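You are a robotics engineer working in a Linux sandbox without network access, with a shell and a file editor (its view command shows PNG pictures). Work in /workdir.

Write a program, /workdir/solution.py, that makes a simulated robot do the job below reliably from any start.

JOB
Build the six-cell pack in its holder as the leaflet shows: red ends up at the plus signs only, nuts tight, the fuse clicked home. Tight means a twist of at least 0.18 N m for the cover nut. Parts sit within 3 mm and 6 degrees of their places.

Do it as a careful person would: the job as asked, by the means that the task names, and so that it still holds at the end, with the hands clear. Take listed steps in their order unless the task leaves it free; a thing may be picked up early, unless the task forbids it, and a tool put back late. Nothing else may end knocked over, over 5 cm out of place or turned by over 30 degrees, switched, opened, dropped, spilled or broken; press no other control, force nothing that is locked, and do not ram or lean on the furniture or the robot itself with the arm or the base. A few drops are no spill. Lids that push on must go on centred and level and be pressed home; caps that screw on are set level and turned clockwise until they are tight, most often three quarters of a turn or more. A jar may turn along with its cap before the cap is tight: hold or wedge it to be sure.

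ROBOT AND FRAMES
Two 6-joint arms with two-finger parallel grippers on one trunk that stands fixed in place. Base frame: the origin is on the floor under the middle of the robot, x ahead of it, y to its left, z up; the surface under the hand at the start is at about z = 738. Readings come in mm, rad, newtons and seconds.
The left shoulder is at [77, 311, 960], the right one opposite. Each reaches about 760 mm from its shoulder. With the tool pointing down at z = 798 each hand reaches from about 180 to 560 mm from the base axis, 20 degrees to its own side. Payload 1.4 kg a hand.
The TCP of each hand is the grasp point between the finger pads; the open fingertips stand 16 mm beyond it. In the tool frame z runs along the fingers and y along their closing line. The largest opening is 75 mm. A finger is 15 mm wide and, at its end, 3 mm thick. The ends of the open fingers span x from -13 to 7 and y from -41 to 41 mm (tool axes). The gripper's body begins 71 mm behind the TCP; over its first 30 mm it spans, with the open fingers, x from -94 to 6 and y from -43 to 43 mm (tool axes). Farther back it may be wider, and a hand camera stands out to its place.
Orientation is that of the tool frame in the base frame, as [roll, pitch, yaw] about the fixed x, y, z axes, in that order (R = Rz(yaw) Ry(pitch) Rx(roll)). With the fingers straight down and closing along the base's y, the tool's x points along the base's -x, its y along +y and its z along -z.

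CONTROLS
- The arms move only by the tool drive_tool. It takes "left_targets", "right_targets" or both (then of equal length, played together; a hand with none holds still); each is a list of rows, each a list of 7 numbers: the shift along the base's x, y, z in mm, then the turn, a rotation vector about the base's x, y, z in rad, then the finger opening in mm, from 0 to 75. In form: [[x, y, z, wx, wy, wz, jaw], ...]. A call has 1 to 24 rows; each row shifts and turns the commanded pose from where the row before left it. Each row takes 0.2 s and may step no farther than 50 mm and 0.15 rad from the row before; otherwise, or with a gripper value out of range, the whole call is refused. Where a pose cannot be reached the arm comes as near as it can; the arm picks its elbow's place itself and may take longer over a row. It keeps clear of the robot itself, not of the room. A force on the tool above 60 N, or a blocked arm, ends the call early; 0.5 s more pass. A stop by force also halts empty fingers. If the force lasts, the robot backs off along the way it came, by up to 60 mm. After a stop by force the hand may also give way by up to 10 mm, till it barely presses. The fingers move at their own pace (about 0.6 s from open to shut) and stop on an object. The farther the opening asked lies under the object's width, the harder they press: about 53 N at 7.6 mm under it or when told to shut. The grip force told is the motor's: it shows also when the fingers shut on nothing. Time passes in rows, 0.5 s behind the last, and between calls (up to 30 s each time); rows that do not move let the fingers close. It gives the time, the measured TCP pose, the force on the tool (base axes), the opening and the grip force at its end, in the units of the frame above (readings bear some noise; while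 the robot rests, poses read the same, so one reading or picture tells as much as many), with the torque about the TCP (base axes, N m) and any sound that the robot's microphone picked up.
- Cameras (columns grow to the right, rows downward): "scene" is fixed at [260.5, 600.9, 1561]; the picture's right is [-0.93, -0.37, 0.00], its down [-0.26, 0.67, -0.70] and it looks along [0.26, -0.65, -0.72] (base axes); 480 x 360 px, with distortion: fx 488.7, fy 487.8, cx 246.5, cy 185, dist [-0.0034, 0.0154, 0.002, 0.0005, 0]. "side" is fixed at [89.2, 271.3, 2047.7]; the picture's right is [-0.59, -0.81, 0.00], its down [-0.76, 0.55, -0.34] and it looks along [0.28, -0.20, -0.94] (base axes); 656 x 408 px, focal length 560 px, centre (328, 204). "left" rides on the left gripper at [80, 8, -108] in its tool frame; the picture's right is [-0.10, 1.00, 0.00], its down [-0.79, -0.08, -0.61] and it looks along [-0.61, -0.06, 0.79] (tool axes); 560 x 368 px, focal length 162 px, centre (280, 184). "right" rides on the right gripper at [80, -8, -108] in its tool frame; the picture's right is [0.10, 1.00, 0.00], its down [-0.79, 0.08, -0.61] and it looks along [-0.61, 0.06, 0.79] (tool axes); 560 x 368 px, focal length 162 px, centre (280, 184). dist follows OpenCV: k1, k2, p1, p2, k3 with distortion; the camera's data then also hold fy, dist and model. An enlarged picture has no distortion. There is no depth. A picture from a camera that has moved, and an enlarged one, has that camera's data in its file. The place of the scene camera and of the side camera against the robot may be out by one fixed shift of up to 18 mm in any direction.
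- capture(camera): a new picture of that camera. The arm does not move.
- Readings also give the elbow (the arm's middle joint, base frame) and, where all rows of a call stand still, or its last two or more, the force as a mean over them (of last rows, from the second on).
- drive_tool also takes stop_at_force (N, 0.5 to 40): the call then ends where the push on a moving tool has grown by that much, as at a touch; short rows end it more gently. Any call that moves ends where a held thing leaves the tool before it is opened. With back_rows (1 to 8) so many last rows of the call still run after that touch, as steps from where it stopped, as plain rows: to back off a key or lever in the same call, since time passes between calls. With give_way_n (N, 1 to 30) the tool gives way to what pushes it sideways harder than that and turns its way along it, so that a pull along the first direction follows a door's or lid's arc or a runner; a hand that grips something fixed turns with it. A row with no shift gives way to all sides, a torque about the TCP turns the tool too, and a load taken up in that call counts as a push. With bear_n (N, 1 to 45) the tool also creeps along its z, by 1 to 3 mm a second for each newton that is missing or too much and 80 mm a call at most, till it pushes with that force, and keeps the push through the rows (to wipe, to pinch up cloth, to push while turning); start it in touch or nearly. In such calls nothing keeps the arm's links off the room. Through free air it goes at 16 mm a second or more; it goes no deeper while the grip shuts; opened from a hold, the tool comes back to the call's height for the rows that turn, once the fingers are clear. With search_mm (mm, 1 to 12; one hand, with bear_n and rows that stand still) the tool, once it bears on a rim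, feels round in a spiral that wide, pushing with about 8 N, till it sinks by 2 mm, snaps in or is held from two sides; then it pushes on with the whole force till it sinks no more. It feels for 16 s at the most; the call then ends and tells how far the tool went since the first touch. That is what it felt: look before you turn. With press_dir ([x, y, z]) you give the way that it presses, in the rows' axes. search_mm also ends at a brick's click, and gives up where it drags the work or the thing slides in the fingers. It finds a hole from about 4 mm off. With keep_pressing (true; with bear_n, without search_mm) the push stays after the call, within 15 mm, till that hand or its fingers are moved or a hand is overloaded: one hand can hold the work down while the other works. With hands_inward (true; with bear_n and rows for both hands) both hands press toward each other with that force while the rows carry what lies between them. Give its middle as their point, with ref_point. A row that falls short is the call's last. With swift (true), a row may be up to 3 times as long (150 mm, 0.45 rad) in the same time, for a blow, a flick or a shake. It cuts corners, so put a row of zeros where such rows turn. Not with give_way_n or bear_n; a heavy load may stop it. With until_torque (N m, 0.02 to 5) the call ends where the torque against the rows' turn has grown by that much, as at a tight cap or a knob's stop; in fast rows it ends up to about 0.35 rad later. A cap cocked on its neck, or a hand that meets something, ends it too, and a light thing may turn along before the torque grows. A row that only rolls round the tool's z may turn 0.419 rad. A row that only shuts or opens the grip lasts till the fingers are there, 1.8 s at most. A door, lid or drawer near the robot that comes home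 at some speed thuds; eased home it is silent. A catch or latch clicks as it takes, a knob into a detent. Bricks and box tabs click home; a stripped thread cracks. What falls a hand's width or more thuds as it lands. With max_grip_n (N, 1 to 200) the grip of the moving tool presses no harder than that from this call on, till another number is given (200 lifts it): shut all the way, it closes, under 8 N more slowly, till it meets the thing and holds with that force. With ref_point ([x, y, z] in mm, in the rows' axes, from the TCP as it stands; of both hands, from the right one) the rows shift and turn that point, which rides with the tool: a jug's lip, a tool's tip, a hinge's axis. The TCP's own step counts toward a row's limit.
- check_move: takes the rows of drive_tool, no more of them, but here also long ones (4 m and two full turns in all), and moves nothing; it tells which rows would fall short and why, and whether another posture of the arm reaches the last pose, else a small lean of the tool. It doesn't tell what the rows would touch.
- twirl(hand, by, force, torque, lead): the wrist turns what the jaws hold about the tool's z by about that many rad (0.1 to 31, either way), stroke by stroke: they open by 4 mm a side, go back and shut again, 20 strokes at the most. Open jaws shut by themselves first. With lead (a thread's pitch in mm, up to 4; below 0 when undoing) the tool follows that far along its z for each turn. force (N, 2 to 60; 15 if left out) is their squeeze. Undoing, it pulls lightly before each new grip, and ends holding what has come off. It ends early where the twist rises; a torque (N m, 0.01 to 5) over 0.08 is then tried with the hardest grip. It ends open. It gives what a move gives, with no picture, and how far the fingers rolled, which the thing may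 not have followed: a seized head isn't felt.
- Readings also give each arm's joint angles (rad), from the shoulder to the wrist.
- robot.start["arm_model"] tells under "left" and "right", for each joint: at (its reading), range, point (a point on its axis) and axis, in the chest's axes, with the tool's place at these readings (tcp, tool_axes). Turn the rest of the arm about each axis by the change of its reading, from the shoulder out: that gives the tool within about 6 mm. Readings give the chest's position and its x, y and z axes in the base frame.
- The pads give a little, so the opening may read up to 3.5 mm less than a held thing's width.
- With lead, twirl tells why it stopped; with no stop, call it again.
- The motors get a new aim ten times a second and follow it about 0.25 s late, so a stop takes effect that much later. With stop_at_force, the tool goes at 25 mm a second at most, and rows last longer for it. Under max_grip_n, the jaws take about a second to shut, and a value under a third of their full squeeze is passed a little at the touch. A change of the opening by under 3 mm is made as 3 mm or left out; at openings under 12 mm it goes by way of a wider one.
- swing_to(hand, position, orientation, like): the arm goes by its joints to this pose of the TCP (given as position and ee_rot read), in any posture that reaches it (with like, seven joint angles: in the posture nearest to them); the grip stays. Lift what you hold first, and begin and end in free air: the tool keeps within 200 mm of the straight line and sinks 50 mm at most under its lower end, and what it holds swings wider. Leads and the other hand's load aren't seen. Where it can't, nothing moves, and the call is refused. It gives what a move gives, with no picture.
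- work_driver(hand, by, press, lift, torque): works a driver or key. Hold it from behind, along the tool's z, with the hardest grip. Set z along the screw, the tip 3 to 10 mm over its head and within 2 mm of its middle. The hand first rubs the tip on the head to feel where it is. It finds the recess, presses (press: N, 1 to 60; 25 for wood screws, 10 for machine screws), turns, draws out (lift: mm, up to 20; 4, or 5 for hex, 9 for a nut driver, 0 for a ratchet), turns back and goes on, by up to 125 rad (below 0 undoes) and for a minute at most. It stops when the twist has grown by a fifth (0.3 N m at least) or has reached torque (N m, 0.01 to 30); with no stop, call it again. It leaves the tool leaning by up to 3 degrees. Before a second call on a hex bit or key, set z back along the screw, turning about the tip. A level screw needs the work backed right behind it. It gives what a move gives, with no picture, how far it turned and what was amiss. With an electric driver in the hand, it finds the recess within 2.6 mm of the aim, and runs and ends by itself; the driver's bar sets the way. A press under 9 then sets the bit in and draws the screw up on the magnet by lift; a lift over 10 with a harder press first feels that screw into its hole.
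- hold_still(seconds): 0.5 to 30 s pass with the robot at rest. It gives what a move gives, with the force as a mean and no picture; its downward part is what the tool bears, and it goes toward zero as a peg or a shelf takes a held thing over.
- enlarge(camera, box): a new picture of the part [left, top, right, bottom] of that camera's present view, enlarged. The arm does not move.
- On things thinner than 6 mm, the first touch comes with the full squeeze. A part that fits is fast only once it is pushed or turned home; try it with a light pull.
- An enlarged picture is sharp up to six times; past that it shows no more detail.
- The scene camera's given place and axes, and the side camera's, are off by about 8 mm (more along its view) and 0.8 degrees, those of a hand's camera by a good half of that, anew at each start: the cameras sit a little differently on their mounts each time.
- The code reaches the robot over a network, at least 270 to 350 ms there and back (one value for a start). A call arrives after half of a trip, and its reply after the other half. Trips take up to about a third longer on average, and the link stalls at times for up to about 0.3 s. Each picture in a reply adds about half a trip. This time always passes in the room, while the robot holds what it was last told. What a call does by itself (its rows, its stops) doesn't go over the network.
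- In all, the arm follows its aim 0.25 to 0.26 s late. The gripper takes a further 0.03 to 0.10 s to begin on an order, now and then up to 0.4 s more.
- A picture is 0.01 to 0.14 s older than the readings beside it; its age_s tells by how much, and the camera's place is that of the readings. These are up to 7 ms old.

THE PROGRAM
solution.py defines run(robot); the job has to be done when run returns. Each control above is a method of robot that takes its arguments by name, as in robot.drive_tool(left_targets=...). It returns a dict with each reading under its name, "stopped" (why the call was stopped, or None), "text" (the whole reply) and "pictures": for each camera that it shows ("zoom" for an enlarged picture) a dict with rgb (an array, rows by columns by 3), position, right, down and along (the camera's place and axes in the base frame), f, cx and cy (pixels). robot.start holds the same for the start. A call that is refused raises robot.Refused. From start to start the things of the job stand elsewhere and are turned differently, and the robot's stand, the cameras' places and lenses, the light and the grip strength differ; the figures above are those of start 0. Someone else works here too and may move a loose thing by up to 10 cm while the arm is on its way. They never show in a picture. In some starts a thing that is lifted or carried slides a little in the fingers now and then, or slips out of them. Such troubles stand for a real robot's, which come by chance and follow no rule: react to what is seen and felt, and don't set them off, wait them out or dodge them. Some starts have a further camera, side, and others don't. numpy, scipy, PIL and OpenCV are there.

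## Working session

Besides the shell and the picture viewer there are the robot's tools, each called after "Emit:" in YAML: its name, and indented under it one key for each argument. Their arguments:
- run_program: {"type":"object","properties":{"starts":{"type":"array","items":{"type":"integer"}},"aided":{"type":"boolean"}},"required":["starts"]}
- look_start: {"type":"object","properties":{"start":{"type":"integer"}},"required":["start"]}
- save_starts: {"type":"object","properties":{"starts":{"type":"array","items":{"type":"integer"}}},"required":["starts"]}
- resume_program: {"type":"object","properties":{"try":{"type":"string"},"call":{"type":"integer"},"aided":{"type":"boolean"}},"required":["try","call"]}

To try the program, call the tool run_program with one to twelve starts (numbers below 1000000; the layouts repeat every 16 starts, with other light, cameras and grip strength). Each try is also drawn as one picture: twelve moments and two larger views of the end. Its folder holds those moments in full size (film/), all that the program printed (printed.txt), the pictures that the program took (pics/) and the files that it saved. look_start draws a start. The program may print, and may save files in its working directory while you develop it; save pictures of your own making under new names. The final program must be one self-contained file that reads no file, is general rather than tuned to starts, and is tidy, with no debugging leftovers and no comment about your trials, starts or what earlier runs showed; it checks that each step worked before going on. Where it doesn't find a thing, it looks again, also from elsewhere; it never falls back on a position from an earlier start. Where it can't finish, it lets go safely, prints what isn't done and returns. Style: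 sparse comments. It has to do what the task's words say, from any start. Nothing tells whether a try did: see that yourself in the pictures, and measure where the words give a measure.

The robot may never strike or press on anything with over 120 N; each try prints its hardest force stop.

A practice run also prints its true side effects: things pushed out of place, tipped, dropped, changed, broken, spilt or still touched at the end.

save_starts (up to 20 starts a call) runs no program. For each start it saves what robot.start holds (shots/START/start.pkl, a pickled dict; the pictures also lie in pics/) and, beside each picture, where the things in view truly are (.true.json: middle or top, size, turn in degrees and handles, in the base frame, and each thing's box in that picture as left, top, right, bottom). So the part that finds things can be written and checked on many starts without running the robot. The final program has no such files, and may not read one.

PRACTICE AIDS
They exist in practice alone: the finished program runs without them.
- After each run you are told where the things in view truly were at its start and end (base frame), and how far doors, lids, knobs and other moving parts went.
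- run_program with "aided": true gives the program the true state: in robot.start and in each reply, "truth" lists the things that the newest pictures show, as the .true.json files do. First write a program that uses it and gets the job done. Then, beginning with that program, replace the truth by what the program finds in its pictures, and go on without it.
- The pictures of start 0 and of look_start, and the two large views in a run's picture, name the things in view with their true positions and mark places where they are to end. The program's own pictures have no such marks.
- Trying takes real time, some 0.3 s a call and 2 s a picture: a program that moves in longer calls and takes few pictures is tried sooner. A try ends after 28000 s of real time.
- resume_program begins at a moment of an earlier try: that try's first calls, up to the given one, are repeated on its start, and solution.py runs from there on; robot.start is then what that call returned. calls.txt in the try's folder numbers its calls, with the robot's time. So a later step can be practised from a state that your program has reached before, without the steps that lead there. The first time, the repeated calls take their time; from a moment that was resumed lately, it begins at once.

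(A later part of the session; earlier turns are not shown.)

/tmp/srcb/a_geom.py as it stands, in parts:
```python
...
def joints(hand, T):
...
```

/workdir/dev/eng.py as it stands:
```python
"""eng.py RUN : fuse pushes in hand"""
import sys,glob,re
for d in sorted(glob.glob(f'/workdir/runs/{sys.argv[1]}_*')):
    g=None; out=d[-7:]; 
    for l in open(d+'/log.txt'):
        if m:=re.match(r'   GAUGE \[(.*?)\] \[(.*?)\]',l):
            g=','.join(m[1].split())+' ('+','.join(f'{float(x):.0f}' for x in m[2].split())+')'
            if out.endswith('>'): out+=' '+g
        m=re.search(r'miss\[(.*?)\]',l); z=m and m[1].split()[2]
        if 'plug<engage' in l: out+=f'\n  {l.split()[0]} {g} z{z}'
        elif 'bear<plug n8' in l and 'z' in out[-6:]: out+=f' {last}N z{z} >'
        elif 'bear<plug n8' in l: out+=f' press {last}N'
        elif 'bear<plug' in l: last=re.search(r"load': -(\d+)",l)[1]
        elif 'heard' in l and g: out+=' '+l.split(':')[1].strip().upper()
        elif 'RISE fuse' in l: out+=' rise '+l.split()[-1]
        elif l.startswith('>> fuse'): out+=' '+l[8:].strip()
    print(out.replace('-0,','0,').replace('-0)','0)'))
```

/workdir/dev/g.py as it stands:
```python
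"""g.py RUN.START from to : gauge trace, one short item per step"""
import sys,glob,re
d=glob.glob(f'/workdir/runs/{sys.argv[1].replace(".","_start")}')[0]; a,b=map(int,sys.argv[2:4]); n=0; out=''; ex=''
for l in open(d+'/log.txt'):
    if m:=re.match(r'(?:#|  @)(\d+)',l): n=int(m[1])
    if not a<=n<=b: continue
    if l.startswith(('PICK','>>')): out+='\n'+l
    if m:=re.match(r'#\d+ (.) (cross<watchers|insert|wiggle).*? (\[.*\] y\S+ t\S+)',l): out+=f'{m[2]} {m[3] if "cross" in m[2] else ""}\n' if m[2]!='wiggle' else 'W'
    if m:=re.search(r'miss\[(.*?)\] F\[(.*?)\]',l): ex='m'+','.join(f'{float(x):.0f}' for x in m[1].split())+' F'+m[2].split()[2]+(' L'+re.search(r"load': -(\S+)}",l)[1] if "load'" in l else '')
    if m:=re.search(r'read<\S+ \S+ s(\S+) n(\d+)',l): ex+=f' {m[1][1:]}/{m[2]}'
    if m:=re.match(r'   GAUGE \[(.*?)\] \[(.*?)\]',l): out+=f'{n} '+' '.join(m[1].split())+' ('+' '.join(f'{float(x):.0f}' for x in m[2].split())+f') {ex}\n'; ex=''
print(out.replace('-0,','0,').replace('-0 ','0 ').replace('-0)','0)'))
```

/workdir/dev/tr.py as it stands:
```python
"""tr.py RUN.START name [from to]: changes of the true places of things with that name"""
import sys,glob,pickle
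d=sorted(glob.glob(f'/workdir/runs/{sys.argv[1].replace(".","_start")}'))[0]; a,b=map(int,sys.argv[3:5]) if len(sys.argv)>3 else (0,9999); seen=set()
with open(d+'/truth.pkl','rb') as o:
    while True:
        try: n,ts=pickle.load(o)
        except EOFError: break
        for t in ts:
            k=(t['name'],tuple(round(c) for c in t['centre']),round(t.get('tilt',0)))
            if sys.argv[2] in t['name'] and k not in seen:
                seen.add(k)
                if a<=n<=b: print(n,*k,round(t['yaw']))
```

Emit:
run_program:
  starts: [48,50,51,52,53,55,57,58,60,61,72,88]
  aided: true

```text
start 48: the program ran to its end; ended at 1390 s after 779 calls; force stops 0; side effects: none; picture: runs/037_start48/film.png
truly, at the start (base frame, mm): round cell middle [355.0, 91.0, 773.0], turned 73.0 degrees; round cell middle [462.0, 180.0, 779.0], turned 180.0 degrees; round cell middle [426.0, 180.0, 779.0], turned 180.0 degrees; round cell middle [534.0, 179.0, 779.0], turned 180.0 degrees; round cell middle [637.0, 9.0, 773.0], turned -22.0 degrees; round cell middle [570.0, 179.0, 779.0], turned 180.0 degrees; contact board middle [298.0, -80.0, 742.0], turned 0.0 degrees; pack cover middle [569.0, -236.0, 772.0], turned 86.0 degrees; cover nut middle [429.0, -84.0, 744.0], turned 43.0 degrees; cover nut middle [461.0, -161.0, 744.0], turned 156.0 degrees; plug-in fuse middle [398.0, -25.0, 743.0], turned -121.0 degrees; cell case middle [530.0, -80.0, 795.0], turned -97.0 degrees; fuse block middle [466.0, 58.0, 747.0], turned -97.0 degrees; cell block middle [480.0, 179.0, 751.0], turned 0.0 degrees
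truly, at the end (base frame, mm): round cell middle [543.0, -76.0, 786.0], turned 35.0 degrees; round cell middle [546.0, -52.0, 786.0], turned 173.0 degrees; round cell middle [522.0, -50.0, 786.0], turned -177.0 degrees; round cell middle [540.0, -101.0, 786.0], turned 142.0 degrees; round cell middle [516.0, -98.0, 786.0], turned -41.0 degrees; round cell middle [519.0, -73.0, 786.0], turned 141.0 degrees; contact board middle [531.0, -75.0, 825.0], turned -96.0 degrees; pack cover middle [531.0, -75.0, 811.0], turned 84.0 degrees; cover nut middle [525.0, -121.0, 838.0], turned 96.0 degrees; cover nut middle [536.0, -29.0, 838.0], turned 148.0 degrees; plug-in fuse middle [531.0, -75.0, 849.0], turned 83.0 degrees; cell block middle [475.0, 178.0, 751.0], turned 0.0 degrees; fuse block middle [466.0, 58.0, 747.0], turned -97.0 degrees
red-up cell: stopped in row 5 (right hand): the held thing left the tool; the commanded pose is now the measured one
contact board: the contact board is not as it was seen
The pack is built.

start 50: the program ran to its end; ended at 448 s after 309 calls; force stops 0; side effects: cp cover is still touched; picture: runs/037_start50/film.png
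truly, at the start (base frame, mm): round cell middle [364.0, 251.0, 768.0], turned 103.0 degrees; round cell middle [475.0, 244.0, 774.0], turned 169.0 degrees; round cell middle [285.0, 232.0, 768.0], turned -142.0 degrees; round cell middle [546.0, 230.0, 774.0], turned 169.0 degrees; round cell middle [368.0, 343.0, 768.0], turned 79.0 degrees; round cell middle [581.0, 223.0, 774.0], turned 169.0 degrees; contact board middle [383.0, -232.0, 737.0], turned 105.0 degrees; pack cover middle [623.0, -262.0, 767.0], turned -98.0 degrees; cover nut middle [318.0, 36.0, 739.0], turned 7.0 degrees; cover nut middle [467.0, -119.0, 739.0], turned -180.0 degrees; plug-in fuse middle [259.0, 89.0, 738.0], turned 13.0 degrees; fuse block middle [440.0, 158.0, 742.0], turned -96.0 degrees; cell block middle [493.0, 241.0, 746.0], turned -11.0 degrees; cell case middle [506.0, 21.0, 790.0], turned -96.0 degrees
truly, at the end (base frame, mm): round cell middle [519.0, 24.0, 781.0], turned 80.0 degrees; round cell middle [494.0, 26.0, 781.0], turned -143.0 degrees; round cell middle [497.0, 51.0, 781.0], turned -118.0 degrees; round cell middle [515.0, -1.0, 781.0], turned 128.0 degrees; round cell middle [491.0, 2.0, 781.0], turned 28.0 degrees; round cell middle [521.0, 48.0, 781.0], turned 128.0 degrees; contact board middle [506.0, 25.0, 820.0], turned -97.0 degrees; pack cover middle [620.0, -261.0, 795.0], turned -98.0 degrees; cover nut middle [318.0, 36.0, 739.0], turned 7.0 degrees; cover nut middle [467.0, -119.0, 739.0], turned -180.0 degrees; plug-in fuse middle [259.0, 89.0, 738.0], turned 13.0 degrees; cell case middle [506.0, 20.0, 790.0], turned -96.0 degrees; cell block middle [492.0, 241.0, 746.0], turned -11.0 degrees; leaflet middle [751.0, 62.0, 866.0],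 turned -108.0 degrees; fuse block middle [440.0, 158.0, 742.0], turned -96.0 degrees
^^^^^^^^^^^^^^^^^^^^^^^^^^^^^^^^
  File "solution.py", line 1157, in travel
    self.cross(arm, T)
    ~~~~~~~~~~^^^^^^^^
  File "solution.py", line 1147, in cross
    path = glide(arm.goal, A, 25) + [raised(P) for P in sweep(arm.hand, A, B, 36)] + glide(B, T, 25)
                                                        ~~~~~^^^^^^^^^^^^^^^^^^^^
  File "solution.py", line 555, in sweep
    path = [forward(hand, qa + (qb - qa) * (1 - np.cos(t)) / 2) for t in np.linspace(0, np.pi, n + 1)]
                                ~~~^~~~
TypeError: unsupported operand type(s) for -: 'NoneType' and 'float'

start 51: the program ran to its end; ended at 1271 s after 739 calls; force stops 0; side effects: none; picture: runs/037_start51/film.png
truly, at the start (base frame, mm): round cell middle [415.0, 414.0, 765.0], turned -156.0 degrees; round cell middle [524.0, 263.0, 771.0], turned -180.0 degrees; round cell middle [367.0, 138.0, 765.0], turned 40.0 degrees; round cell middle [596.0, 264.0, 771.0], turned -180.0 degrees; round cell middle [632.0, 341.0, 765.0], turned -129.0 degrees; round cell middle [632.0, 264.0, 771.0], turned -180.0 degrees; contact board middle [315.0, -6.0, 734.0], turned -129.0 degrees; pack cover middle [457.0, -262.0, 763.0], turned 76.0 degrees; cover nut middle [446.0, -33.0, 736.0], turned 126.0 degrees; cover nut middle [481.0, -87.0, 736.0], turned 141.0 degrees; plug-in fuse middle [512.0, 191.0, 739.0], turned -29.0 degrees; fuse block middle [483.0, 190.0, 739.0], turned -96.0 degrees; cell block middle [542.0, 264.0, 743.0], turned 0.0 degrees; cell case middle [529.0, 59.0, 787.0], turned -92.0 degrees
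truly, at the end (base frame, mm): round cell middle [518.0, 89.0, 778.0], turned -127.0 degrees; round cell middle [541.0, 39.0, 778.0], turned 131.0 degrees; round cell middle [541.0, 64.0, 778.0], turned 34.0 degrees; round cell middle [542.0, 88.0, 778.0], turned 133.0 degrees; round cell middle [517.0, 40.0, 778.0], turned 141.0 degrees; round cell middle [517.0, 64.0, 778.0], turned 133.0 degrees; contact board middle [530.0, 63.0, 817.0], turned -91.0 degrees; pack cover middle [529.0, 64.0, 802.0], turned 88.0 degrees; cover nut middle [528.0, 18.0, 830.0], turned 32.0 degrees; cover nut middle [530.0, 110.0, 830.0], turned 43.0 degrees; plug-in fuse middle [529.0, 64.0, 841.0], turned 90.0 degrees; cell block middle [536.0, 264.0, 743.0], turned 0.0 degrees; fuse block middle [481.0, 190.0, 739.0], turned -97.0 degrees
The pack is built.

start 52: the program ran to its end; ended at 1264 s after 713 calls; force stops 0; side effects: none; picture: runs/037_start52/film.png
truly, at the start (base frame, mm): round cell middle [354.0, 223.0, 772.0], turned -7.0 degrees; round cell middle [468.0, 292.0, 778.0], turned -175.0 degrees; round cell middle [320.0, 294.0, 747.0], turned 97.0 degrees; round cell middle [540.0, 299.0, 778.0], turned -175.0 degrees; round cell middle [517.0, 359.0, 772.0], turned 93.0 degrees; round cell middle [576.0, 302.0, 778.0], turned -175.0 degrees; contact board middle [346.0, -27.0, 741.0], turned 73.0 degrees; pack cover middle [630.0, 134.0, 770.0], turned 37.0 degrees; cover nut middle [480.0, -53.0, 743.0], turned -138.0 degrees; cover nut middle [520.0, -144.0, 743.0], turned 17.0 degrees; plug-in fuse middle [330.0, 88.0, 741.0], turned 51.0 degrees; fuse block middle [415.0, 196.0, 746.0], turned -85.0 degrees; cell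 block middle [486.0, 294.0, 750.0], turned 5.0 degrees; cell case middle [507.0, 75.0, 794.0], turned -85.0 degrees
truly, at the end (base frame, mm): round cell middle [519.0, 81.0, 785.0], turned -14.0 degrees; round cell middle [522.0, 57.0, 785.0], turned 141.0 degrees; round cell middle [497.0, 55.0, 785.0], turned -171.0 degrees; round cell middle [494.0, 79.0, 785.0], turned 142.0 degrees; round cell middle [492.0, 103.0, 785.0], turned -5.0 degrees; round cell middle [516.0, 106.0, 785.0], turned 141.0 degrees; contact board middle [507.0, 80.0, 824.0], turned -84.0 degrees; pack cover middle [507.0, 81.0, 809.0], turned 96.0 degrees; cover nut middle [503.0, 126.0, 836.0], turned 97.0 degrees; cover nut middle [511.0, 34.0, 836.0], turned 62.0 degrees; plug-in fuse middle [507.0, 81.0, 848.0], turned 95.0 degrees; cell block middle [484.0, 293.0, 750.0], turned 5.0 degrees; fuse block middle [415.0, 196.0, 746.0], turned -85.0 degrees; cell case middle [507.0, 75.0, 794.0], turned -85.0 degrees
The pack is built.

start 53: the program ran to its end; ended at 1543 s after 880 calls; force stops 0; side effects: none; picture: runs/037_start53/film.png
truly, at the start (base frame, mm): 
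truly, at the end (base frame, mm): 
red-up cell: stopped in row 5 (right hand): the held thing left the tool; the commanded pose is now the measured one
The pack is built.

start 55: the program ran to its end; ended at 1301 s after 736 calls; force stops 0; side effects: none; picture: runs/037_start55/film.png
truly, at the start (base frame, mm): round cell middle [509.0, 186.0, 769.0], turned -63.0 degrees; round cell middle [489.0, 94.0, 775.0], turned 180.0 degrees; round cell middle [427.0, 164.0, 769.0], turned -46.0 degrees; round cell middle [561.0, 93.0, 775.0], turned 180.0 degrees; round cell middle [610.0, 171.0, 769.0], turned 109.0 degrees; round cell middle [597.0, 93.0, 775.0], turned 180.0 degrees; contact board middle [334.0, -79.0, 738.0], turned -65.0 degrees; pack cover middle [388.0, -240.0, 767.0], turned 118.0 degrees; cover nut middle [513.0, -254.0, 740.0], turned 25.0 degrees; cover nut middle [503.0, -392.0, 740.0], turned -83.0 degrees; plug-in fuse middle [297.0, 16.0, 738.0], turned 74.0 degrees; fuse block middle [426.0, 4.0, 743.0], turned -90.0 degrees; cell case middle [505.0, -126.0, 791.0], turned -90.0 degrees; video antenna middle [460.0, 698.0, 777.0], turned -90.0 degrees; cell block middle [507.0, 93.0, 747.0], turned 0.0 degrees; thumb nut middle [343.0, 797.0, 740.0], turned -90.0 degrees
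truly, at the end (base frame, mm): round cell middle [493.0, -96.0, 782.0], turned -34.0 degrees; round cell middle [517.0, -96.0, 782.0], turned 166.0 degrees; round cell middle [517.0, -121.0, 782.0], turned -78.0 degrees; round cell middle [518.0, -145.0, 782.0], turned 166.0 degrees; round cell middle [493.0, -145.0, 782.0], turned 92.0 degrees; round cell middle [493.0, -121.0, 782.0], turned 165.0 degrees; contact board middle [506.0, -121.0, 821.0], turned -90.0 degrees; pack cover middle [506.0, -121.0, 806.0], turned -90.0 degrees; cover nut middle [506.0, -75.0, 833.0], turned -29.0 degrees; cover nut middle [505.0, -167.0, 833.0], turned -76.0 degrees; plug-in fuse middle [506.0, -121.0, 845.0], turned 90.0 degrees; video antenna middle [460.0, 698.0, 777.0], turned -90.0 degrees; cell case middle [505.0, -126.0, 791.0], turned -90.0 degrees; cell block middle [506.0, 93.0, 747.0], turned 0.0 degrees
red-down cell: the red-down cell is not in its place
The pack is built.

start 57: the program ran to its end; ended at 1439 s after 827 calls; force stops 0; side effects: none; picture: runs/037_start57/film.png
truly, at the start (base frame, mm): round cell middle [470.0, 75.0, 773.0], turned 178.0 degrees; round cell middle [541.0, 72.0, 773.0], turned 178.0 degrees; round cell middle [409.0, 112.0, 767.0], turned 104.0 degrees; round cell middle [613.0, 70.0, 773.0], turned 178.0 degrees; round cell middle [550.0, 138.0, 767.0], turned -98.0 degrees; round cell middle [649.0, 68.0, 773.0], turned 178.0 degrees; contact board middle [358.0, -176.0, 736.0], turned 173.0 degrees; pack cover middle [663.0, -62.0, 765.0], turned 131.0 degrees; cover nut middle [584.0, -272.0, 738.0], turned -161.0 degrees; cover nut middle [547.0, -358.0, 738.0], turned 167.0 degrees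; plug-in fuse middle [344.0, -59.0, 736.0], turned -110.0 degrees; cell case middle [548.0, -140.0, 789.0], turned -95.0 degrees; fuse block middle [480.0, -4.0, 741.0], turned -95.0 degrees; video antenna middle [568.0, 685.0, 775.0], turned -95.0 degrees; cell block middle [559.0, 72.0, 745.0], turned -2.0 degrees
truly, at the end (base frame, mm): round cell middle [538.0, -110.0, 780.0], turned -140.0 degrees; round cell middle [563.0, -112.0, 780.0], turned 160.0 degrees; round cell middle [560.0, -136.0, 780.0], turned 73.0 degrees; round cell middle [558.0, -160.0, 780.0], turned -174.0 degrees; round cell middle [534.0, -158.0, 780.0], turned -134.0 degrees; round cell middle [536.0, -134.0, 780.0], turned 140.0 degrees; contact board middle [550.0, -135.0, 819.0], turned -95.0 degrees; pack cover middle [550.0, -135.0, 804.0], turned -95.0 degrees; cover nut middle [553.0, -89.0, 832.0], turned 178.0 degrees; cover nut middle [545.0, -181.0, 832.0], turned 57.0 degrees; plug-in fuse middle [550.0, -134.0, 844.0], turned 85.0 degrees; cell case middle [549.0, -140.0, 789.0], turned -95.0 degrees; video antenna middle [568.0, 685.0, 775.0], turned -95.0 degrees
nut: the right arm fell short
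The pack is built.

start 58: the program ran to its end; ended at 1491 s after 791 calls; force stops 0; side effects: none; picture: runs/037_start58/film.png
truly, at the start (base frame, mm): round cell middle [385.0, 91.0, 780.0], turned 112.0 degrees; round cell middle [505.0, 286.0, 786.0], turned 178.0 degrees; round cell middle [319.0, 215.0, 780.0], turned 152.0 degrees; round cell middle [577.0, 284.0, 786.0], turned 178.0 degrees; round cell middle [609.0, 188.0, 780.0], turned -144.0 degrees; round cell middle [613.0, 283.0, 786.0], turned 178.0 degrees; contact board middle [669.0, -171.0, 749.0], turned -114.0 degrees; pack cover middle [656.0, 15.0, 779.0], turned 102.0 degrees; cover nut middle [478.0, -149.0, 751.0], turned 77.0 degrees; cover nut middle [547.0, -251.0, 751.0], turned -80.0 degrees; plug-in fuse middle [443.0, 76.0, 754.0], turned 143.0 degrees; cell block middle [523.0, 286.0, 758.0], turned -2.0 degrees; fuse block middle [440.0, 198.0, 754.0], turned -92.0 degrees
truly, at the end (base frame, mm): round cell middle [529.0, 71.0, 793.0], turned 110.0 degrees; round cell middle [528.0, 47.0, 793.0], turned 134.0 degrees; round cell middle [505.0, 96.0, 793.0], turned 135.0 degrees; round cell middle [530.0, 96.0, 793.0], turned 133.0 degrees; round cell middle [503.0, 48.0, 793.0], turned 142.0 degrees; round cell middle [504.0, 72.0, 793.0], turned 133.0 degrees; contact board middle [517.0, 71.0, 832.0], turned -92.0 degrees; pack cover middle [517.0, 71.0, 818.0], turned 88.0 degrees; cover nut middle [515.0, 25.0, 845.0], turned 115.0 degrees; cover nut middle [518.0, 117.0, 845.0], turned -83.0 degrees; plug-in fuse middle [517.0, 71.0, 856.0], turned 88.0 degrees; fuse block middle [440.0, 198.0, 754.0], turned -92.0 degrees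; cell block middle [519.0, 286.0, 758.0], turned -2.0 degrees
The pack is built.

start 60: the program ran to its end; ended at 1377 s after 763 calls; force stops 0; side effects: none; picture: runs/037_start60/film.png
truly, at the start (base frame, mm): round cell middle [313.0, 141.0, 776.0], turned -135.0 degrees; round cell middle [571.0, 203.0, 782.0], turned 174.0 degrees; round cell middle [435.0, 187.0, 776.0], turned -57.0 degrees; round cell middle [642.0, 196.0, 782.0], turned 174.0 degrees; round cell middle [601.0, 138.0, 776.0], turned 174.0 degrees; round cell middle [678.0, 192.0, 782.0], turned 174.0 degrees; contact board middle [395.0, -80.0, 745.0], turned -30.0 degrees; pack cover middle [517.0, -301.0, 774.0], turned 123.0 degrees; cover nut middle [529.0, -187.0, 747.0], turned 166.0 degrees; cover nut middle [323.0, -316.0, 747.0], turned 117.0 degrees; plug-in fuse middle [324.0, 42.0, 745.0], turned -135.0 degrees
truly, at the end (base frame, mm): 
The pack is built.

start 61: the program ran to its end; ended at 1357 s after 759 calls; force stops 0; side effects: none; picture: runs/037_start61/film.png
truly, at the start (base frame, mm): round cell middle [388.0, 366.0, 771.0], turned 166.0 degrees; round cell middle [457.0, 349.0, 771.0], turned 166.0 degrees; round cell middle [331.0, 167.0, 765.0], turned -85.0 degrees; round cell middle [527.0, 331.0, 771.0], turned 166.0 degrees; round cell middle [539.0, 232.0, 765.0], turned 9.0 degrees; round cell middle [562.0, 323.0, 771.0], turned 166.0 degrees; contact board middle [469.0, -233.0, 734.0], turned 30.0 degrees; pack cover middle [631.0, 66.0, 764.0], turned 117.0 degrees; cover nut middle [479.0, -97.0, 736.0], turned 63.0 degrees; cover nut middle [610.0, -145.0, 736.0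], turned -160.0 degrees; plug-in fuse middle [451.0, 86.0, 741.0], turned 50.0 degrees; cell block middle [475.0, 344.0, 743.0], turned -14.0 degrees; fuse block middle [424.0, 200.0, 739.0], turned -85.0 degrees
truly, at the end (base frame, mm): round cell middle [527.0, 84.0, 778.0], turned 128.0 degrees; round cell middle [503.0, 82.0, 778.0], turned 126.0 degrees; round cell middle [501.0, 107.0, 778.0], turned -98.0 degrees; round cell middle [529.0, 60.0, 778.0], turned 128.0 degrees; round cell middle [505.0, 58.0, 778.0], turned -61.0 degrees; round cell middle [525.0, 109.0, 778.0], turned 126.0 degrees; contact board middle [516.0, 83.0, 817.0], turned -84.0 degrees; pack cover middle [516.0, 84.0, 803.0], turned 96.0 degrees; cover nut middle [511.0, 129.0, 830.0], turned 6.0 degrees; cover nut middle [520.0, 37.0, 830.0], turned -120.0 degrees; plug-in fuse middle [516.0, 84.0, 841.0], turned 95.0 degrees; cell block middle [469.0, 346.0, 743.0], turned -14.0 degrees; fuse block middle [424.0, 200.0, 739.0], turned -85.0 degrees
nut: the nut is not as it was seen
The pack is built.

start 72: the program ran to its end; ended at 1504 s after 885 calls; force stops 0; side effects: none; picture: runs/037_start72/film.png
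truly, at the start (base frame, mm): round cell middle [438.0, 266.0, 777.0], turned -130.0 degrees; round cell middle [561.0, 208.0, 783.0], turned -179.0 degrees; round cell middle [543.0, 297.0, 777.0], turned 48.0 degrees; round cell middle [633.0, 210.0, 783.0], turned -179.0 degrees; round cell middle [443.0, 108.0, 777.0], turned 21.0 degrees; round cell middle [669.0, 210.0, 783.0], turned -179.0 degrees; contact board middle [421.0, -33.0, 746.0], turned 87.0 degrees; pack cover middle [469.0, -314.0, 776.0], turned -115.0 degrees; cover nut middle [628.0, -125.0, 748.0], turned 27.0 degrees; cover nut middle [526.0, -184.0, 748.0], turned 73.0 degrees; plug-in fuse middle [485.0, -30.0, 747.0], turned 28.0 degrees
truly, at the end (base frame, mm): round cell middle [577.0, 7.0, 790.0], turned -114.0 degrees; round cell middle [601.0, 7.0, 790.0], turned 150.0 degrees; round cell middle [578.0, -42.0, 790.0], turned 18.0 degrees; round cell middle [602.0, -42.0, 790.0], turned 149.0 degrees; round cell middle [601.0, -17.0, 790.0], turned -7.0 degrees; round cell middle [577.0, -18.0, 790.0], turned -179.0 degrees; contact board middle [590.0, -18.0, 829.0], turned -89.0 degrees; pack cover middle [590.0, -17.0, 815.0], turned -89.0 degrees; cover nut middle [589.0, 28.0, 842.0], turned -47.0 degrees; cover nut middle [591.0, -64.0, 842.0], turned 55.0 degrees; plug-in fuse middle [590.0, -17.0, 853.0], turned 91.0 degrees; cell block middle [571.0, 209.0, 755.0], turned 1.0 degrees; fuse block middle [507.0, 105.0, 751.0], turned -89.0 degrees
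red-down cell: the red-down cell is not in its place
contact board: the contact board is not as it was seen
The pack is built.

start 88: the program ran to its end; ended at 1475 s after 813 calls; force stops 0; side effects: none; picture: runs/037_start88/film.png
truly, at the start (base frame, mm): round cell middle [438.0, 266.0, 777.0], turned -130.0 degrees; round cell middle [561.0, 208.0, 783.0], turned -179.0 degrees; round cell middle [543.0, 297.0, 777.0], turned 48.0 degrees; round cell middle [633.0, 210.0, 783.0], turned -179.0 degrees; round cell middle [443.0, 108.0, 777.0], turned 21.0 degrees; round cell middle [669.0, 210.0, 783.0], turned -179.0 degrees; contact board middle [421.0, -33.0, 746.0], turned 87.0 degrees; pack cover middle [469.0, -314.0, 776.0], turned -115.0 degrees; cover nut middle [628.0, -125.0, 748.0], turned 27.0 degrees; cover nut middle [526.0, -184.0, 748.0], turned 73.0 degrees; plug-in fuse middle [485.0, -30.0, 747.0], turned 28.0 degrees
truly, at the end (base frame, mm): round cell middle [577.0, 7.0, 790.0], turned -145.0 degrees; round cell middle [602.0, 7.0, 790.0], turned 147.0 degrees; round cell middle [578.0, -43.0, 790.0], turned 20.0 degrees; round cell middle [603.0, -42.0, 790.0], turned 150.0 degrees; round cell middle [602.0, -18.0, 790.0], turned -7.0 degrees; round cell middle [578.0, -18.0, 790.0], turned 167.0 degrees; contact board middle [590.0, -18.0, 829.0], turned -89.0 degrees; pack cover middle [590.0, -17.0, 815.0], turned -89.0 degrees; cover nut middle [589.0, 28.0, 842.0], turned -48.0 degrees; cover nut middle [591.0, -64.0, 842.0], turned 56.0 degrees; plug-in fuse middle [590.0, -17.0, 853.0], turned 90.0 degrees; cell block middle [575.0, 209.0, 755.0], turned 1.0 degrees; fuse block middle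 [507.0, 105.0, 751.0], turned -89.0 degrees
The pack is built.
```

```bash
cd /workdir; python dev/lg.py 037 | cut -c1-260; python dev/lg.py 037.50 292 312 | cut -c1-170 | grep -v "sight COVER"; tail -32 runs/037_start50/log.txt | grep File
```

```text
== 037_start48
 |0@43 r2.1 |1@75 r2.0
   87 >> red-up cell: stopped in row 5 (right hand): the held thing left the tool; the commanded pose is now the measured one
 r2.0 |2@144 l2.0 |3@177 r1.3 |4@210 l1.3 |5@239 l1.3 |6@271 via l1.6
   273 >> contact board: the contact board is not as it was seen
 via l1.6 r1.6 |7@365 r1.5 |8@437 r1.7 |9@574 r1.7 |10@717 r1.5
   NOTE 770 heard: snap
   779 >> The pack is built.
 calls 779 real 1648.0 cpu 70.88
== 037_start50
 |0@56 l2.1 |1@86 r2.1 |2@123 l2.1 |3@157 l1.3 |4@187 l1.3 |5@222 l1.3 |6@251 r1.5 |7@297 r1.1 Traceback (most recent call last): TypeError: unsupported operand type(s) for -: 'NoneType' and 'float' calls 309 real 437.77 cpu 36.71
== 037_start51
 |0@42 l2.1 |1@72 l2.0 |2@111 l2.0 |3@142 l1.4 |4@179 l1.3 |5@209 l1.3 |6@238 l1.6 |7@282 r1.4 |8@340 l1.7 |9@490 l1.7 |10@626 via l0.8 l1.6
   NOTE 732 heard: snap
   739 >> The pack is built.
 calls 739 real 1678.11 cpu 68.69
== 037_start52
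 |0@42 l2.2 |1@72 l2.1 |2@100 via l1.9 l1.9 |3@154 l1.3 |4@185 l1.3 |5@213 l1.3 |6@242 via l1.6 l1.6 |7@316 l1.0 |8@364 r1.7 |9@508 l1.6 |10@649 r1.3
   NOTE 704 heard: snap
   713 >> The pack is built.
 calls 713 real 1557.33 cpu 73.37
== 037_start53
 |0@42 l2.2 |1@77 r1.9
   91 >> red-up cell: stopped in row 5 (right hand): the held thing left the tool; the commanded pose is now the measured one
 r1.9 |2@150 l2.1 |3@184 l1.4 |4@217 l1.3 |5@246 l1.3 |6@280 via r1.6 l1.6 |7@346 r1.6 |8@404 l1.6 |9@550 r1.6 |10@693 via r1.5 r1.5
   NOTE 790 stopped in row 5 (right hand): the arm was blocked; the commanded pose is now the measured one
   NOTE 803 stopped in row 5 (right hand): the arm was blocked; the commanded pose is now the measured one
   NOTE 836 heard: snap stopped in row 5 (right hand): the arm was blocked; the commanded pose is now the measured one
   880 >> The pack is built.
 calls 880 real 2192.08 cpu 77.19
== 037_start55
 |0@43 r2.1 |1@73 l1.7 |2@108 l2.0 |3@142 l1.3 |4@174 l1.3
   205 >> red-down cell: the red-down cell is not in its place
 |5@230 l1.3 |6@265 r1.6 |7@317 r2.1 |8@390 r1.7 |9@526 r1.7 |10@669 r1.5
   NOTE 727 heard: snap
   736 >> The pack is built.
 calls 736 real 1838.82 cpu 65.61
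== 037_start57
 |0@56 r2.2 |1@90 r2.1 |2@123 l1.9 |3@156 l1.3 |4@182 r1.3 |5@218 l1.3 |6@254 r1.6 |7@297 via l0.6 r2.1 |8@379 r1.7
   NOTE 403 right hand out of reach, approached as far as the arm can: row 2 (row 2: the arm would meet the other arm; short by 3.0 m
   403 >> nut: the right arm fell short
 r1.6 |9@571 r1.6 |10@715 r1.4
   NOTE 785 stopped in row 5 (right hand): the arm was blocked; the commanded pose is now the measured one
   NOTE 797 heard: snap stopped in row 5 (right hand): the arm was blocked; the commanded pose is now the measured one
   827 >> The pack is built.
 calls 827 real 1926.1 cpu 73.96
== 037_start58
 |0@42 l2.2 |1@71 r2.0 |2@108 l2.0 |3@141 l1.3 |4@238 l1.3 |5@268 l1.3 |6@297 via r0.5 l1.5 |7@361 via r0.8 l1.9 |8@427 r1.6 |9@569 r1.4 |10@713 via l1.4 r1.5
   NOTE 782 heard: snap
   791 >> The pack is built.
 calls 791 real 1876.91 cpu 81.02
== 037_start60
 |0@43 r2.1 |1@72 r2.0 |2@99 l2.0 |3@132 l1.3 |4@160 l1.3 |5@189 l1.2 |6@221 via l1.5 r1.5 |7@289 r1.8 |8@342 r1.6 |9@491 r1.6 |10@638 r1.4
   NOTE 736 heard: snap
   763 >> The pack is built.
 calls 763 real 2052.99 cpu 67.25
== 037_start61
 |0@42 l2.2 |1@75 r2.0 |2@110 l2.1 |3@146 l1.3 |4@177 l1.3 |5@208 l1.3 |6@238 via r1.6 l1.6 |7@303 via l0.9 |8@351 l1.7
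   354 >> nut: the nut is not as it was seen
 r1.7 |9@507 r1.4 |10@645 via r1.0 l1.5
   NOTE 752 heard: snap
   759 >> The pack is built.
 calls 759 real 1800.32 cpu 79.88
== 037_start72
 |0@43 r2.1 |1@73 l1.8 |2@106 l2.0 |3@137 l1.3 |4@177 l1.3
   211 >> red-down cell: the red-down cell is not in its place
 |5@237 l1.2 |6@269 via l0.9
   275 >> contact board: the contact board is not as it was seen
 via l0.9 via r0.9 l0.8 |7@389 r1.1 |8@464 r1.8 |9@631 r1.3 |10@807 via r1.6 r1.6
   NOTE 876 heard: snap
   885 >> The pack is built.
 calls 885 real 1937.09 cpu 83.33
== 037_start88
 |0@43 r2.1 |1@74 r1.8 |2@106 l1.9 |3@138 l1.3 |4@176 l1.3 |5@225 l1.3 |6@256 via l0.9 via r0.9 l0.8 |7@335 r1.1 |8@385 r1.7 |9@553 r1.3 |10@730 via r1.6 r1.6
   NOTE 804 heard: snap
   813 >> The pack is built.
 calls 813 real 1885.46 cpu 73.15
== 037_start50
 GAUGE [0.4 -0.4 75.7] [-0.1 -0.1 -0.2]
#293 r insert n1 [501.4 14.7 837.4] y83 t29 miss[2.5 3.2 3.6] F[10 6 0] w47.9/49 
#294 r let_go grip 58 F[-2 -1 0] w58.1/0
#295 r let_go n4 [501.4 14.7 882.4] y83 t29 miss[-1.3 2.9 1.5] F[5 3 0] w58.1/0 
 @297 rise BOARD s0.91 n800 [501.9 23.4 820.1] [0.2 0.3 -96.4] moved[-0.1 -0.4 0.6]
 RISE contact board 0.64
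STEP 7 call 297 t=401/424 cpu 35
PICK cover right ease 1.07 w32.7 sw0 x0 from [615.2 -265 808.2] y-8 t30 to [497.3 22.9 847.9] y-6 t30
#298 l cross n17 [250 400 950] y10 t-0 miss[1.8 0.4 0.6] F[-3 -2 -1] w75.1/0 
#299 r cross n23 [615.2 -265.1 862.3] y-8 t30 miss[4 4.3 8.3] F[3 0 2] w53.0/0 
#301 r pick n4 [612.3 -268.7 830] y-8 t30 miss[4 5 7.6] F[7 2 0] w53.0/0 
#302 r trim n1 [612.3 -268.7 830] y-8 t30 miss[-2.8 -0.2 -3.2] F[-5 0 0] w53.0/0 
#303 r trim n1 [612.3 -268.7 830] y-8 t30 miss[0.3 -0.2 -0.7] F[-2 0 -1] w53.0/0 
#305 r pick n4 [612 -267.8 805.8] y-8 t30 miss[2.4 -0.8 2.8] F[4 2 0] w53.0/0 
#306 r trim n1 [612 -267.8 805.8] y-8 t30 miss[0.9 0.6 0.1] F[-7 0 0] w53.0/0 
#307 r pick grip 0 F[1 1 1] w32.0/50
#308 r pick n5 [612 -267.8 845.8] y-8 t30 miss[-0.8 -0.6 -9.5] F[7 2 -2] w32.0/50 
 @309 sight_held COVER s0.73 n409 [617.9 -268.8 762.5] [-0.4 -0.5 83] moved[1 -0.1 -1.4]
 @309 sight_held COVER s0.74 n412 [617.9 -268.8 762.5] [-0.4 -0.5 83.1] moved[-25.1 3.7 -6.2]
Traceback (most recent call last):
 File "solution.py", line 1832, in run
 try: _run0(_Robot(robot))
 ~~~~~^^^^^^^^^^^^^^^
 File "solution.py", line 1725, in run
 job.step(done + 2, kind, place)
 ~~~~~~~~^^^^^^^^^^^^^^^^^^^^^^^
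 File "solution.py", line 1786, in _locate
 t=_tm.process_time(); r=f(*a,**k); t=_tm.process_time()-t
 ~^^^^^^^^
 File "solution.py", line 1710, in step
 arm = self.insert(kind, *place[:2]) if len(self.built) <= n else self.hover(self.built[n])[0]
 ~~~~~~~~~~~^^^^^^^^^^^^^^^^^^
 File "solution.py", line 1577, in insert
 self.travel(arm, shifted(plan.goal, EZ * (way.clear - lowest)) @ inv(arm.hold))
 ~~~~~~~~~~~^^^^^^^^^^^^^^^^^^^^^^^^^^^^^^^^^^^^^^^^^^^^^^^^^^^^^^^^^^^^^^^^^^^^
 File "solution.py", line 1157, in travel
 self.cross(arm, T)
 ~~~~~~~~~~^^^^^^^^
 File "solution.py", line 1147, in cross
 path = glide(arm.goal, A, 25) + [raised(P) for P in sweep(arm.hand, A, B, 36)] + glide(B, T, 25)
 ~~~~~^^^^^^^^^^^^^^^^^^^^
 File "solution.py", line 555, in sweep
 path = [forward(hand, qa + (qb - qa) * (1 - np.cos(t)) / 2) for t in np.linspace(0, np.pi, n + 1)]
 ~~~^~~~
TypeError: unsupported operand type(s) for -: 'NoneType' and 'float'
calls 309 real 437.77 cpu 36.71

  File "solution.py", line 1832, in run
  File "solution.py", line 1725, in run
  File "solution.py", line 1786, in _locate
  File "solution.py", line 1710, in step
  File "solution.py", line 1577, in insert
  File "solution.py", line 1157, in travel
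  File "solution.py", line 1147, in cross
  File "solution.py", line 555, in sweep
```

```bash
cd /workdir && sed -i "s/elif 'bear<plug' in l: last=re.search(r\"load': -(\\\\d+)\",l)\[1\]/elif 'bear<plug' in l: last=(re.search(r\"load': -(\\\\d+)\",l) or [0,last+'+B'])[1]/" dev/eng.py && python dev/eng.py 037 | cut -c1-230; python dev/g.py 037.58 141 238 | cut -c1-110
```

```text
start48
  #764 -0.8,0.1,106.4 (-1,0,0) z6.1 SNAP press 17N rise 1.39
start50
start51
  #697 0.8,-0.9,106.3 (2,0,1) z9.2 20N z6.2 > -0.1,-0.4,102.7 (2,0,1) rise 5.88 rise 5.43 SNAP press 17N rise 1.3
start52
  #698 -1.1,-0.6,106.5 (0,-1,2) z6.2 SNAP press 17N rise 0.9
start53
  #770 -1.7,-0.6,106.4 (0,0,1) z8.5 20N z9.9 > -1.7,-0.2,106.2 (1,0,0)
  #781 -1.7,-0.2,106.2 (1,0,0) z9. 23+BN z-0.3 > -1.5,-0.9,106.6 (1,0,1)
  #794 -1.5,-0.9,106.6 (1,0,1) z9. 23+BN z-8.2 > -1.7,-1.,107.7 (2,-3,0)
  #816 -1.8,-0.2,105.5 (-1,-2,0) z7.9 20N z7.4 > -1.8,0.7,104.8 (-1,-2,-1)
  #827 -1.8,0.7,104.8 (-1,-2,-1) z7.8 SNAP STOPPED IN ROW 5 (RIGHT HAND) press 23+BN rise 3.37 rise 2.22 press 44N rise 0.04
start55
  #720 -0.8,0.4,106.8 (0,0,0) z5.8 SNAP press 20N rise 1.71
start57
  #765 -1.2,-0.7,107.7 (-1,0,-1) z8.8 20N z7.7 > -1.1,-0.6,103.7 (0,0,-1)
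  #776 -1.1,-0.6,103.7 (0,0,-1) z6.5 23+BN z1.2 > -1.4,0.1,104.8 (1,2,-2)
  #789 -1.4,0.1,104.8 (1,2,-2) z6.7 SNAP STOPPED IN ROW 5 (RIGHT HAND) press 20+BN rise 3.1 rise 4.24 press 2N rise 2.46
start58
  #777 -0.5,-0.6,106.6 (0,0,0) z7.8 SNAP press 14N rise 1.76
start60
  #697 -0.2,-1.6,107.3 (0,0,-1) z9.2 20N z6.1 > -0.9,-1.5,103.2 (0,0,-2) rise 6.96 rise 5.92 SNAP press 29N rise 2.54 rise 1.17 press 2N rise 2.08
start61
  #712 -0.7,-0.9,107.2 (0,0,0) z8.3 20N z5.8 > 0.2,-1.3,102.4 (1,-1,2) rise 5.52 rise 5.38 SNAP press 32N rise 1.39
start72
  #871 -1.8,-0.2,106.6 (0,0,0) z7. SNAP press 14N rise 1.24
start88
  #800 -1.,-0.9,106.6 (-1,0,-1) z7.7 SNAP press 11N rise 1.39

PICK red-down cell left ease 1.31 w21.0 sw0 x0 from [575.6 287.9 821.2] y-2 t40 to [530.9 103.8 844.5] y-46 t4
156 -3.7 2.2 93.5 (-4 7 0) m0,0,3 F1 .79/124
158 1.2 -2.9 68.4 (-2 2 0) m-2,-1,-5 F-1 .82/91
160 0.8 1.4 54.2 (-1 0 0) m0,-1,0 F0 .84/103
162 -0.1 -0.1 40.9 (0 -1 0) m0,0,0 F-1 .81/88
164 -2.2 1.1 33.6 (0 0 0) m0,0,0 F1 .77/92
166 -1.5 -1.1 30.2 (0 0 0) m0,2,-1 F0 .77/79
168 -2.1 -2. 28.7 (0 1 0) m-2,1,-2 F0 .88/73
170 0.3 -1.2 29.3 (0 0 0) m-2,1,-1 F0 .86/69
172 0.5 -0.5 29.3 (0 0 0) m-1,0,0 F2 L0.4 .88/68
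174 0.2 -0.8 29.4 (0 0 0) m-1,1,0 F1 L0.8 .84/66
176 0.4 -0.7 29.1 (0 0 0) m-3,-1,0 F2 L1.2 .88/71
W178 0.9 -0.4 29.5 (0 0 0) m-2,-1,0 F3 L1.2 .88/73
W180 0.9 -0. 29.5 (0 0 0) m-2,-2,0 F2 L1.2 .91/73
insert 
cross<watchers [537.3 -29.4 945.5] y60 t45
186 -2.3 -2.9 31.6 (2 -3 0) m0,-2,-1 F0 .84/37 .88/82
189 -0.1 4.1 34.6 (1 0 0) m1,2,5 F0 .67/66 .74/84
192 -0.6 0.7 32.2 (0 0 0) m2,2,6 F-2 .63/65 .74/72
195 6.3 12.6 32. (5 -3 0) m9,-1,19 F3 .69/84 .71/80
insert 
199 0.4 -1.8 38.1 (1 -2 0) m0,2,-1 F-1 .84/67 .63/49
202 3. 3.8 39.4 (1 -1 0) m1,0,6 F-2 .68/72 .81/83
205 2.1 2.3 34.8 (2 -1 0) m2,0,7 F0 .76/79 .77/79
208 0.1 0.1 30.7 (0 0 0) m1,-1,6 F-1 .63/61 .82/77
211 0.1 -0.3 29.5 (0 0 0) m0,0,17 F5 .60/57 .70/64
insert 
215 -4.5 -6.6 37. (-5 4 0) m0,0,0 F-1 .87/53 .65/59
218 1.6 1.4 37. (0 0 0) m0,0,0 F-1 .55/62 .77/77
221 2. 0.6 35.9 (1 -1 0) m1,-1,3 F-1 .64/73 .79/75
224 2.2 1.1 35.6 (3 -3 0) m1,-1,7 F-2 .85/84 .82/77
227 -3.7 0.7 32.2 (0 0 0) m2,-1,7 F-1 .69/70 .74/83
230 -0.9 -0.9 31.1 (0 1 0) m1,-1,7 F-1 .69/75 .75/70
233 -0.4 0.3 18.2 (2 1 0) m2,0,6 F-1 .85/56 .87/45
insert 

PICK red-down cell left ease 1.29 w21.0 sw0 x0 from [502.9 290.4 819.5] y-2 t50 to [528.9  54.  843.3] y-46 t5
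```

```bash
cd /workdir && python dev/tr.py 037.58 "round cell" 160 238 | cut -c1-60 | tr '\n' ';' | sed 's/round cell //g'; echo; python dev/tr.py 037.58 "case" 0 238 | tr '\n' ';'; python dev/lg.py 037.58 173 176 -v | cut -c1-170; python dev/see.py 037.58 2 1.0 174 207 208 211
```

```text
160 (528, 100, 843) 169 134;161 (526, 100, 829) 169 134;163 (527, 102, 822) 169 134;165 (526, 100, 819) 169 134;167 (526, 100, 818) 169 134;169 (527, 97, 818) 168 134;171 (528, 97, 818) 168 134;172 (505, 47, 793) 0 141;173 (530, 70, 793) 0 110;173 (529, 97, 818) 168 134;177 (529, 96, 818) 168 134;181 (529, 97, 819) 168 134;182 (528, 97, 819) 168 134;187 (534, 95, 822) 171 134;190 (531, 96, 820) 172 134;193 (540, 91, 820) 170 134;196 (528, 95, 826) 173 134;200 (533, 93, 827) 175 134;201 (533, 93, 827) 174 134;203 (531, 94, 822) 176 134;206 (530, 95, 818) 177 134;209 (530, 95, 817) 177 134;212 (528, 95, 824) 178 134;216 (505, 95, 793) 0 135;216 (532, 93, 825) 172 134;216 (505, 46, 793) 0 141;219 (530, 94, 823) 172 134;220 (530, 94, 824) 172 134;222 (529, 95, 823) 172 134;225 (531, 99, 820) 176 134;228 (529, 96, 818) 177 134;231 (529, 69, 793) 0 111;231 (529, 95, 805) 177 134;235 (530, 95, 793) 180 134;
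2 cell case (517, 66, 802) 0 -92;65 cell case (517, 67, 802) 0 -92;102 cell case (516, 66, 802) 0 -91;== 037_start58
#173 l feed<insert n1 [528.1 106.6 852.4] y-46 t53 miss[-1.4 0.8 -0.2] F[-6 1 1] M[0.05 0 0.06] w20.1/54 {'load': -0.8}
 @174 find<anchor HOLDER s0.84 n364 [522 73.5 755.7] [-0.4 -0.1 -91.2] moved[0.1 0.1 -0.4] 0.0s
 @174 find<anchor CASE s0.94 n536 [522 73.9 755.8] [-0.4 -0.1 -91.1] moved[0 0 0] 0.0s
 @174 read<feed MINUS_CELL s0.84 n66 [534.1 98 785.1] [0.2 0.5 44.1] moved[-0.1 0.2 0.1] 0.0s
 GAUGE [0.2 -0.8 29.4] [-0.1 -0.2 0.1] hold [49.2 -1.8 49.3] [-126.5 -0.3 89.7]
#175 l feed<insert n1 [528.7 106.6 851.9] y-46 t53 miss[-2.8 -0.8 0.4] F[-3 1 2] M[0.01 -0.02 0.04] w20.1/53 {'load': -1.2}
 @176 find<anchor HOLDER s0.82 n356 [521.4 73.1 755.6] [-0.4 0 -91.3] moved[-0.6 -0.4 -0.1] 0.0s
 @176 find<anchor CASE s0.92 n529 [521.4 73.5 755.7] [-0.4 -0 -91.2] moved[-0 -0 0] 0.0s
 @176 read<feed MINUS_CELL s0.88 n71 [533.6 97.5 784.7] [0.6 0.6 43.9] moved[0 0 -0.4] 0.0s
 GAUGE [0.4 -0.7 29.1] [-0.2 -0.2 -0] hold [49.5 -1.8 49.5] [-126.2 -0.2 89.7]
```

View /workdir/out/a.png

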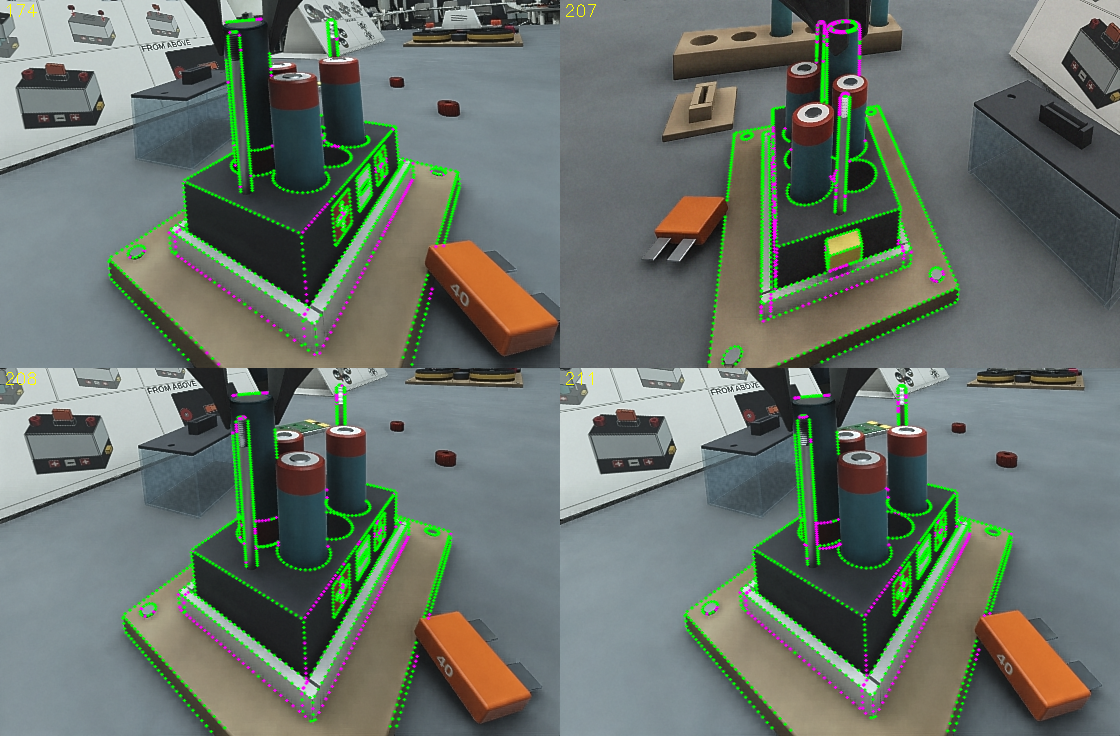

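```bash
cd /workdir
python dev/lg.py 037.58 149 160 -v | grep -v anchor | cut -c1-170; python dev/tr.py 037.58 "round cell" 141 160 | cut -c1-60 | tr '\n' ';' | sed 's/round cell //g'
```

```text
== 037_start58
#149 l trim<pick n1 [576.6 288.8 821.2] y-2 t40 miss[-2 0.4 -1.7] F[0 -1 -1] M[-0.02 -0.01 -0.02] w41.0/0 
#150 l trim<pick n1 [576.6 288.8 821.2] y-2 t40 miss[0.5 -0.3 0.2] F[-4 0 1] M[0.05 0.03 0.01] w41.0/0 
#151 l pick<fetch grip 0 F[0 -1 0] M[-0.02 -0.08 0.02] w20.1/53
#152 l pick<fetch n5 [576.6 288.8 861.2] y-2 t40 miss[-1.4 0.3 -6.3] F[-1 1 -2] M[0.03 -0.05 0.02] w20.1/53 
 @153 sight_held<pick MINUS_CELL s0.84 n163 [578.5 288.6 784.4] [1.8 0.9 88.8] moved[-4.4 -2.4 -0.9] 0.0s
 @153 sight_held<pick MINUS_CELL s0.87 n168 [577.4 288.8 784.6] [2.1 0.9 88.8] moved[-31.9 -1.5 -6] 0.1s
#154 l cross<travel n18 [533.4 101.9 917.6] y-46 t41 miss[0.2 -0.5 2.6] F[1 0 1] M[0.04 0.09 0] w20.1/53 
 @155 sight_held<insert MINUS_CELL s0.85 n163 [538.4 98.3 849.6] [0 -0.5 44.4] moved[0.1 -0 -0.1] 0.0s
 @155 sight_held<insert MINUS_CELL s0.83 n167 [538.6 98 849.1] [0.9 -0.5 44.4] moved[-18.4 19 -5.1] 0.1s
 @156 read<__init__ MINUS_CELL s0.79 n124 [537 100.5 850.3] [8.5 -1.8 44.3] moved[-1.4 2.2 0.7] 0.0s
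 GAUGE [-3.7 2.2 93.5] [-4.2 7 0.2] hold [45.7 -1.7 53.7] [-129.9 0 90.1]
#157 l feed<insert n10 [526.2 106.4 899.3] y-46 t49 miss[-1.7 -0.6 -5.4] F[4 -1 -1] M[0.06 0.11 -0.01] w20.1/53 
 @158 read<feed MINUS_CELL s0.82 n91 [532.2 97.5 824.9] [3.5 -0.1 43.9] moved[-0.6 0.6 -0.1] 0.0s
 GAUGE [1.2 -2.9 68.4] [-1.6 2.1 -0.2] hold [46.4 -1.6 53.1] [-127.6 0.2 90.2]
#159 l feed<insert n6 [527.2 110.3 878.7] y-46 t52 miss[-0 -0.6 -0.2] F[0 1 0] M[-0.02 0.05 0.01] w20.1/53 
 @160 read<feed MINUS_CELL s0.84 n103 [536.2 98.1 810.3] [0.7 0.9 44.2] moved[-0.3 -0.6 -0.1] 0.0s
 GAUGE [0.8 1.4 54.2] [-0.6 -0.3 0.2] hold [46.3 -2.3 53.3] [-127.3 -0.4 89.5]
151 (577, 285, 787) 179 178;152 (504, 286, 786) 180 178;152 (574, 285, 818) 178 178;152 (612, 283, 786) 180 178;154 (532, 98, 883) 179 134;157 (525, 97, 857) 172 134;159 (528, 99, 843) 169 134;160 (528, 100, 843) 169 134;
```

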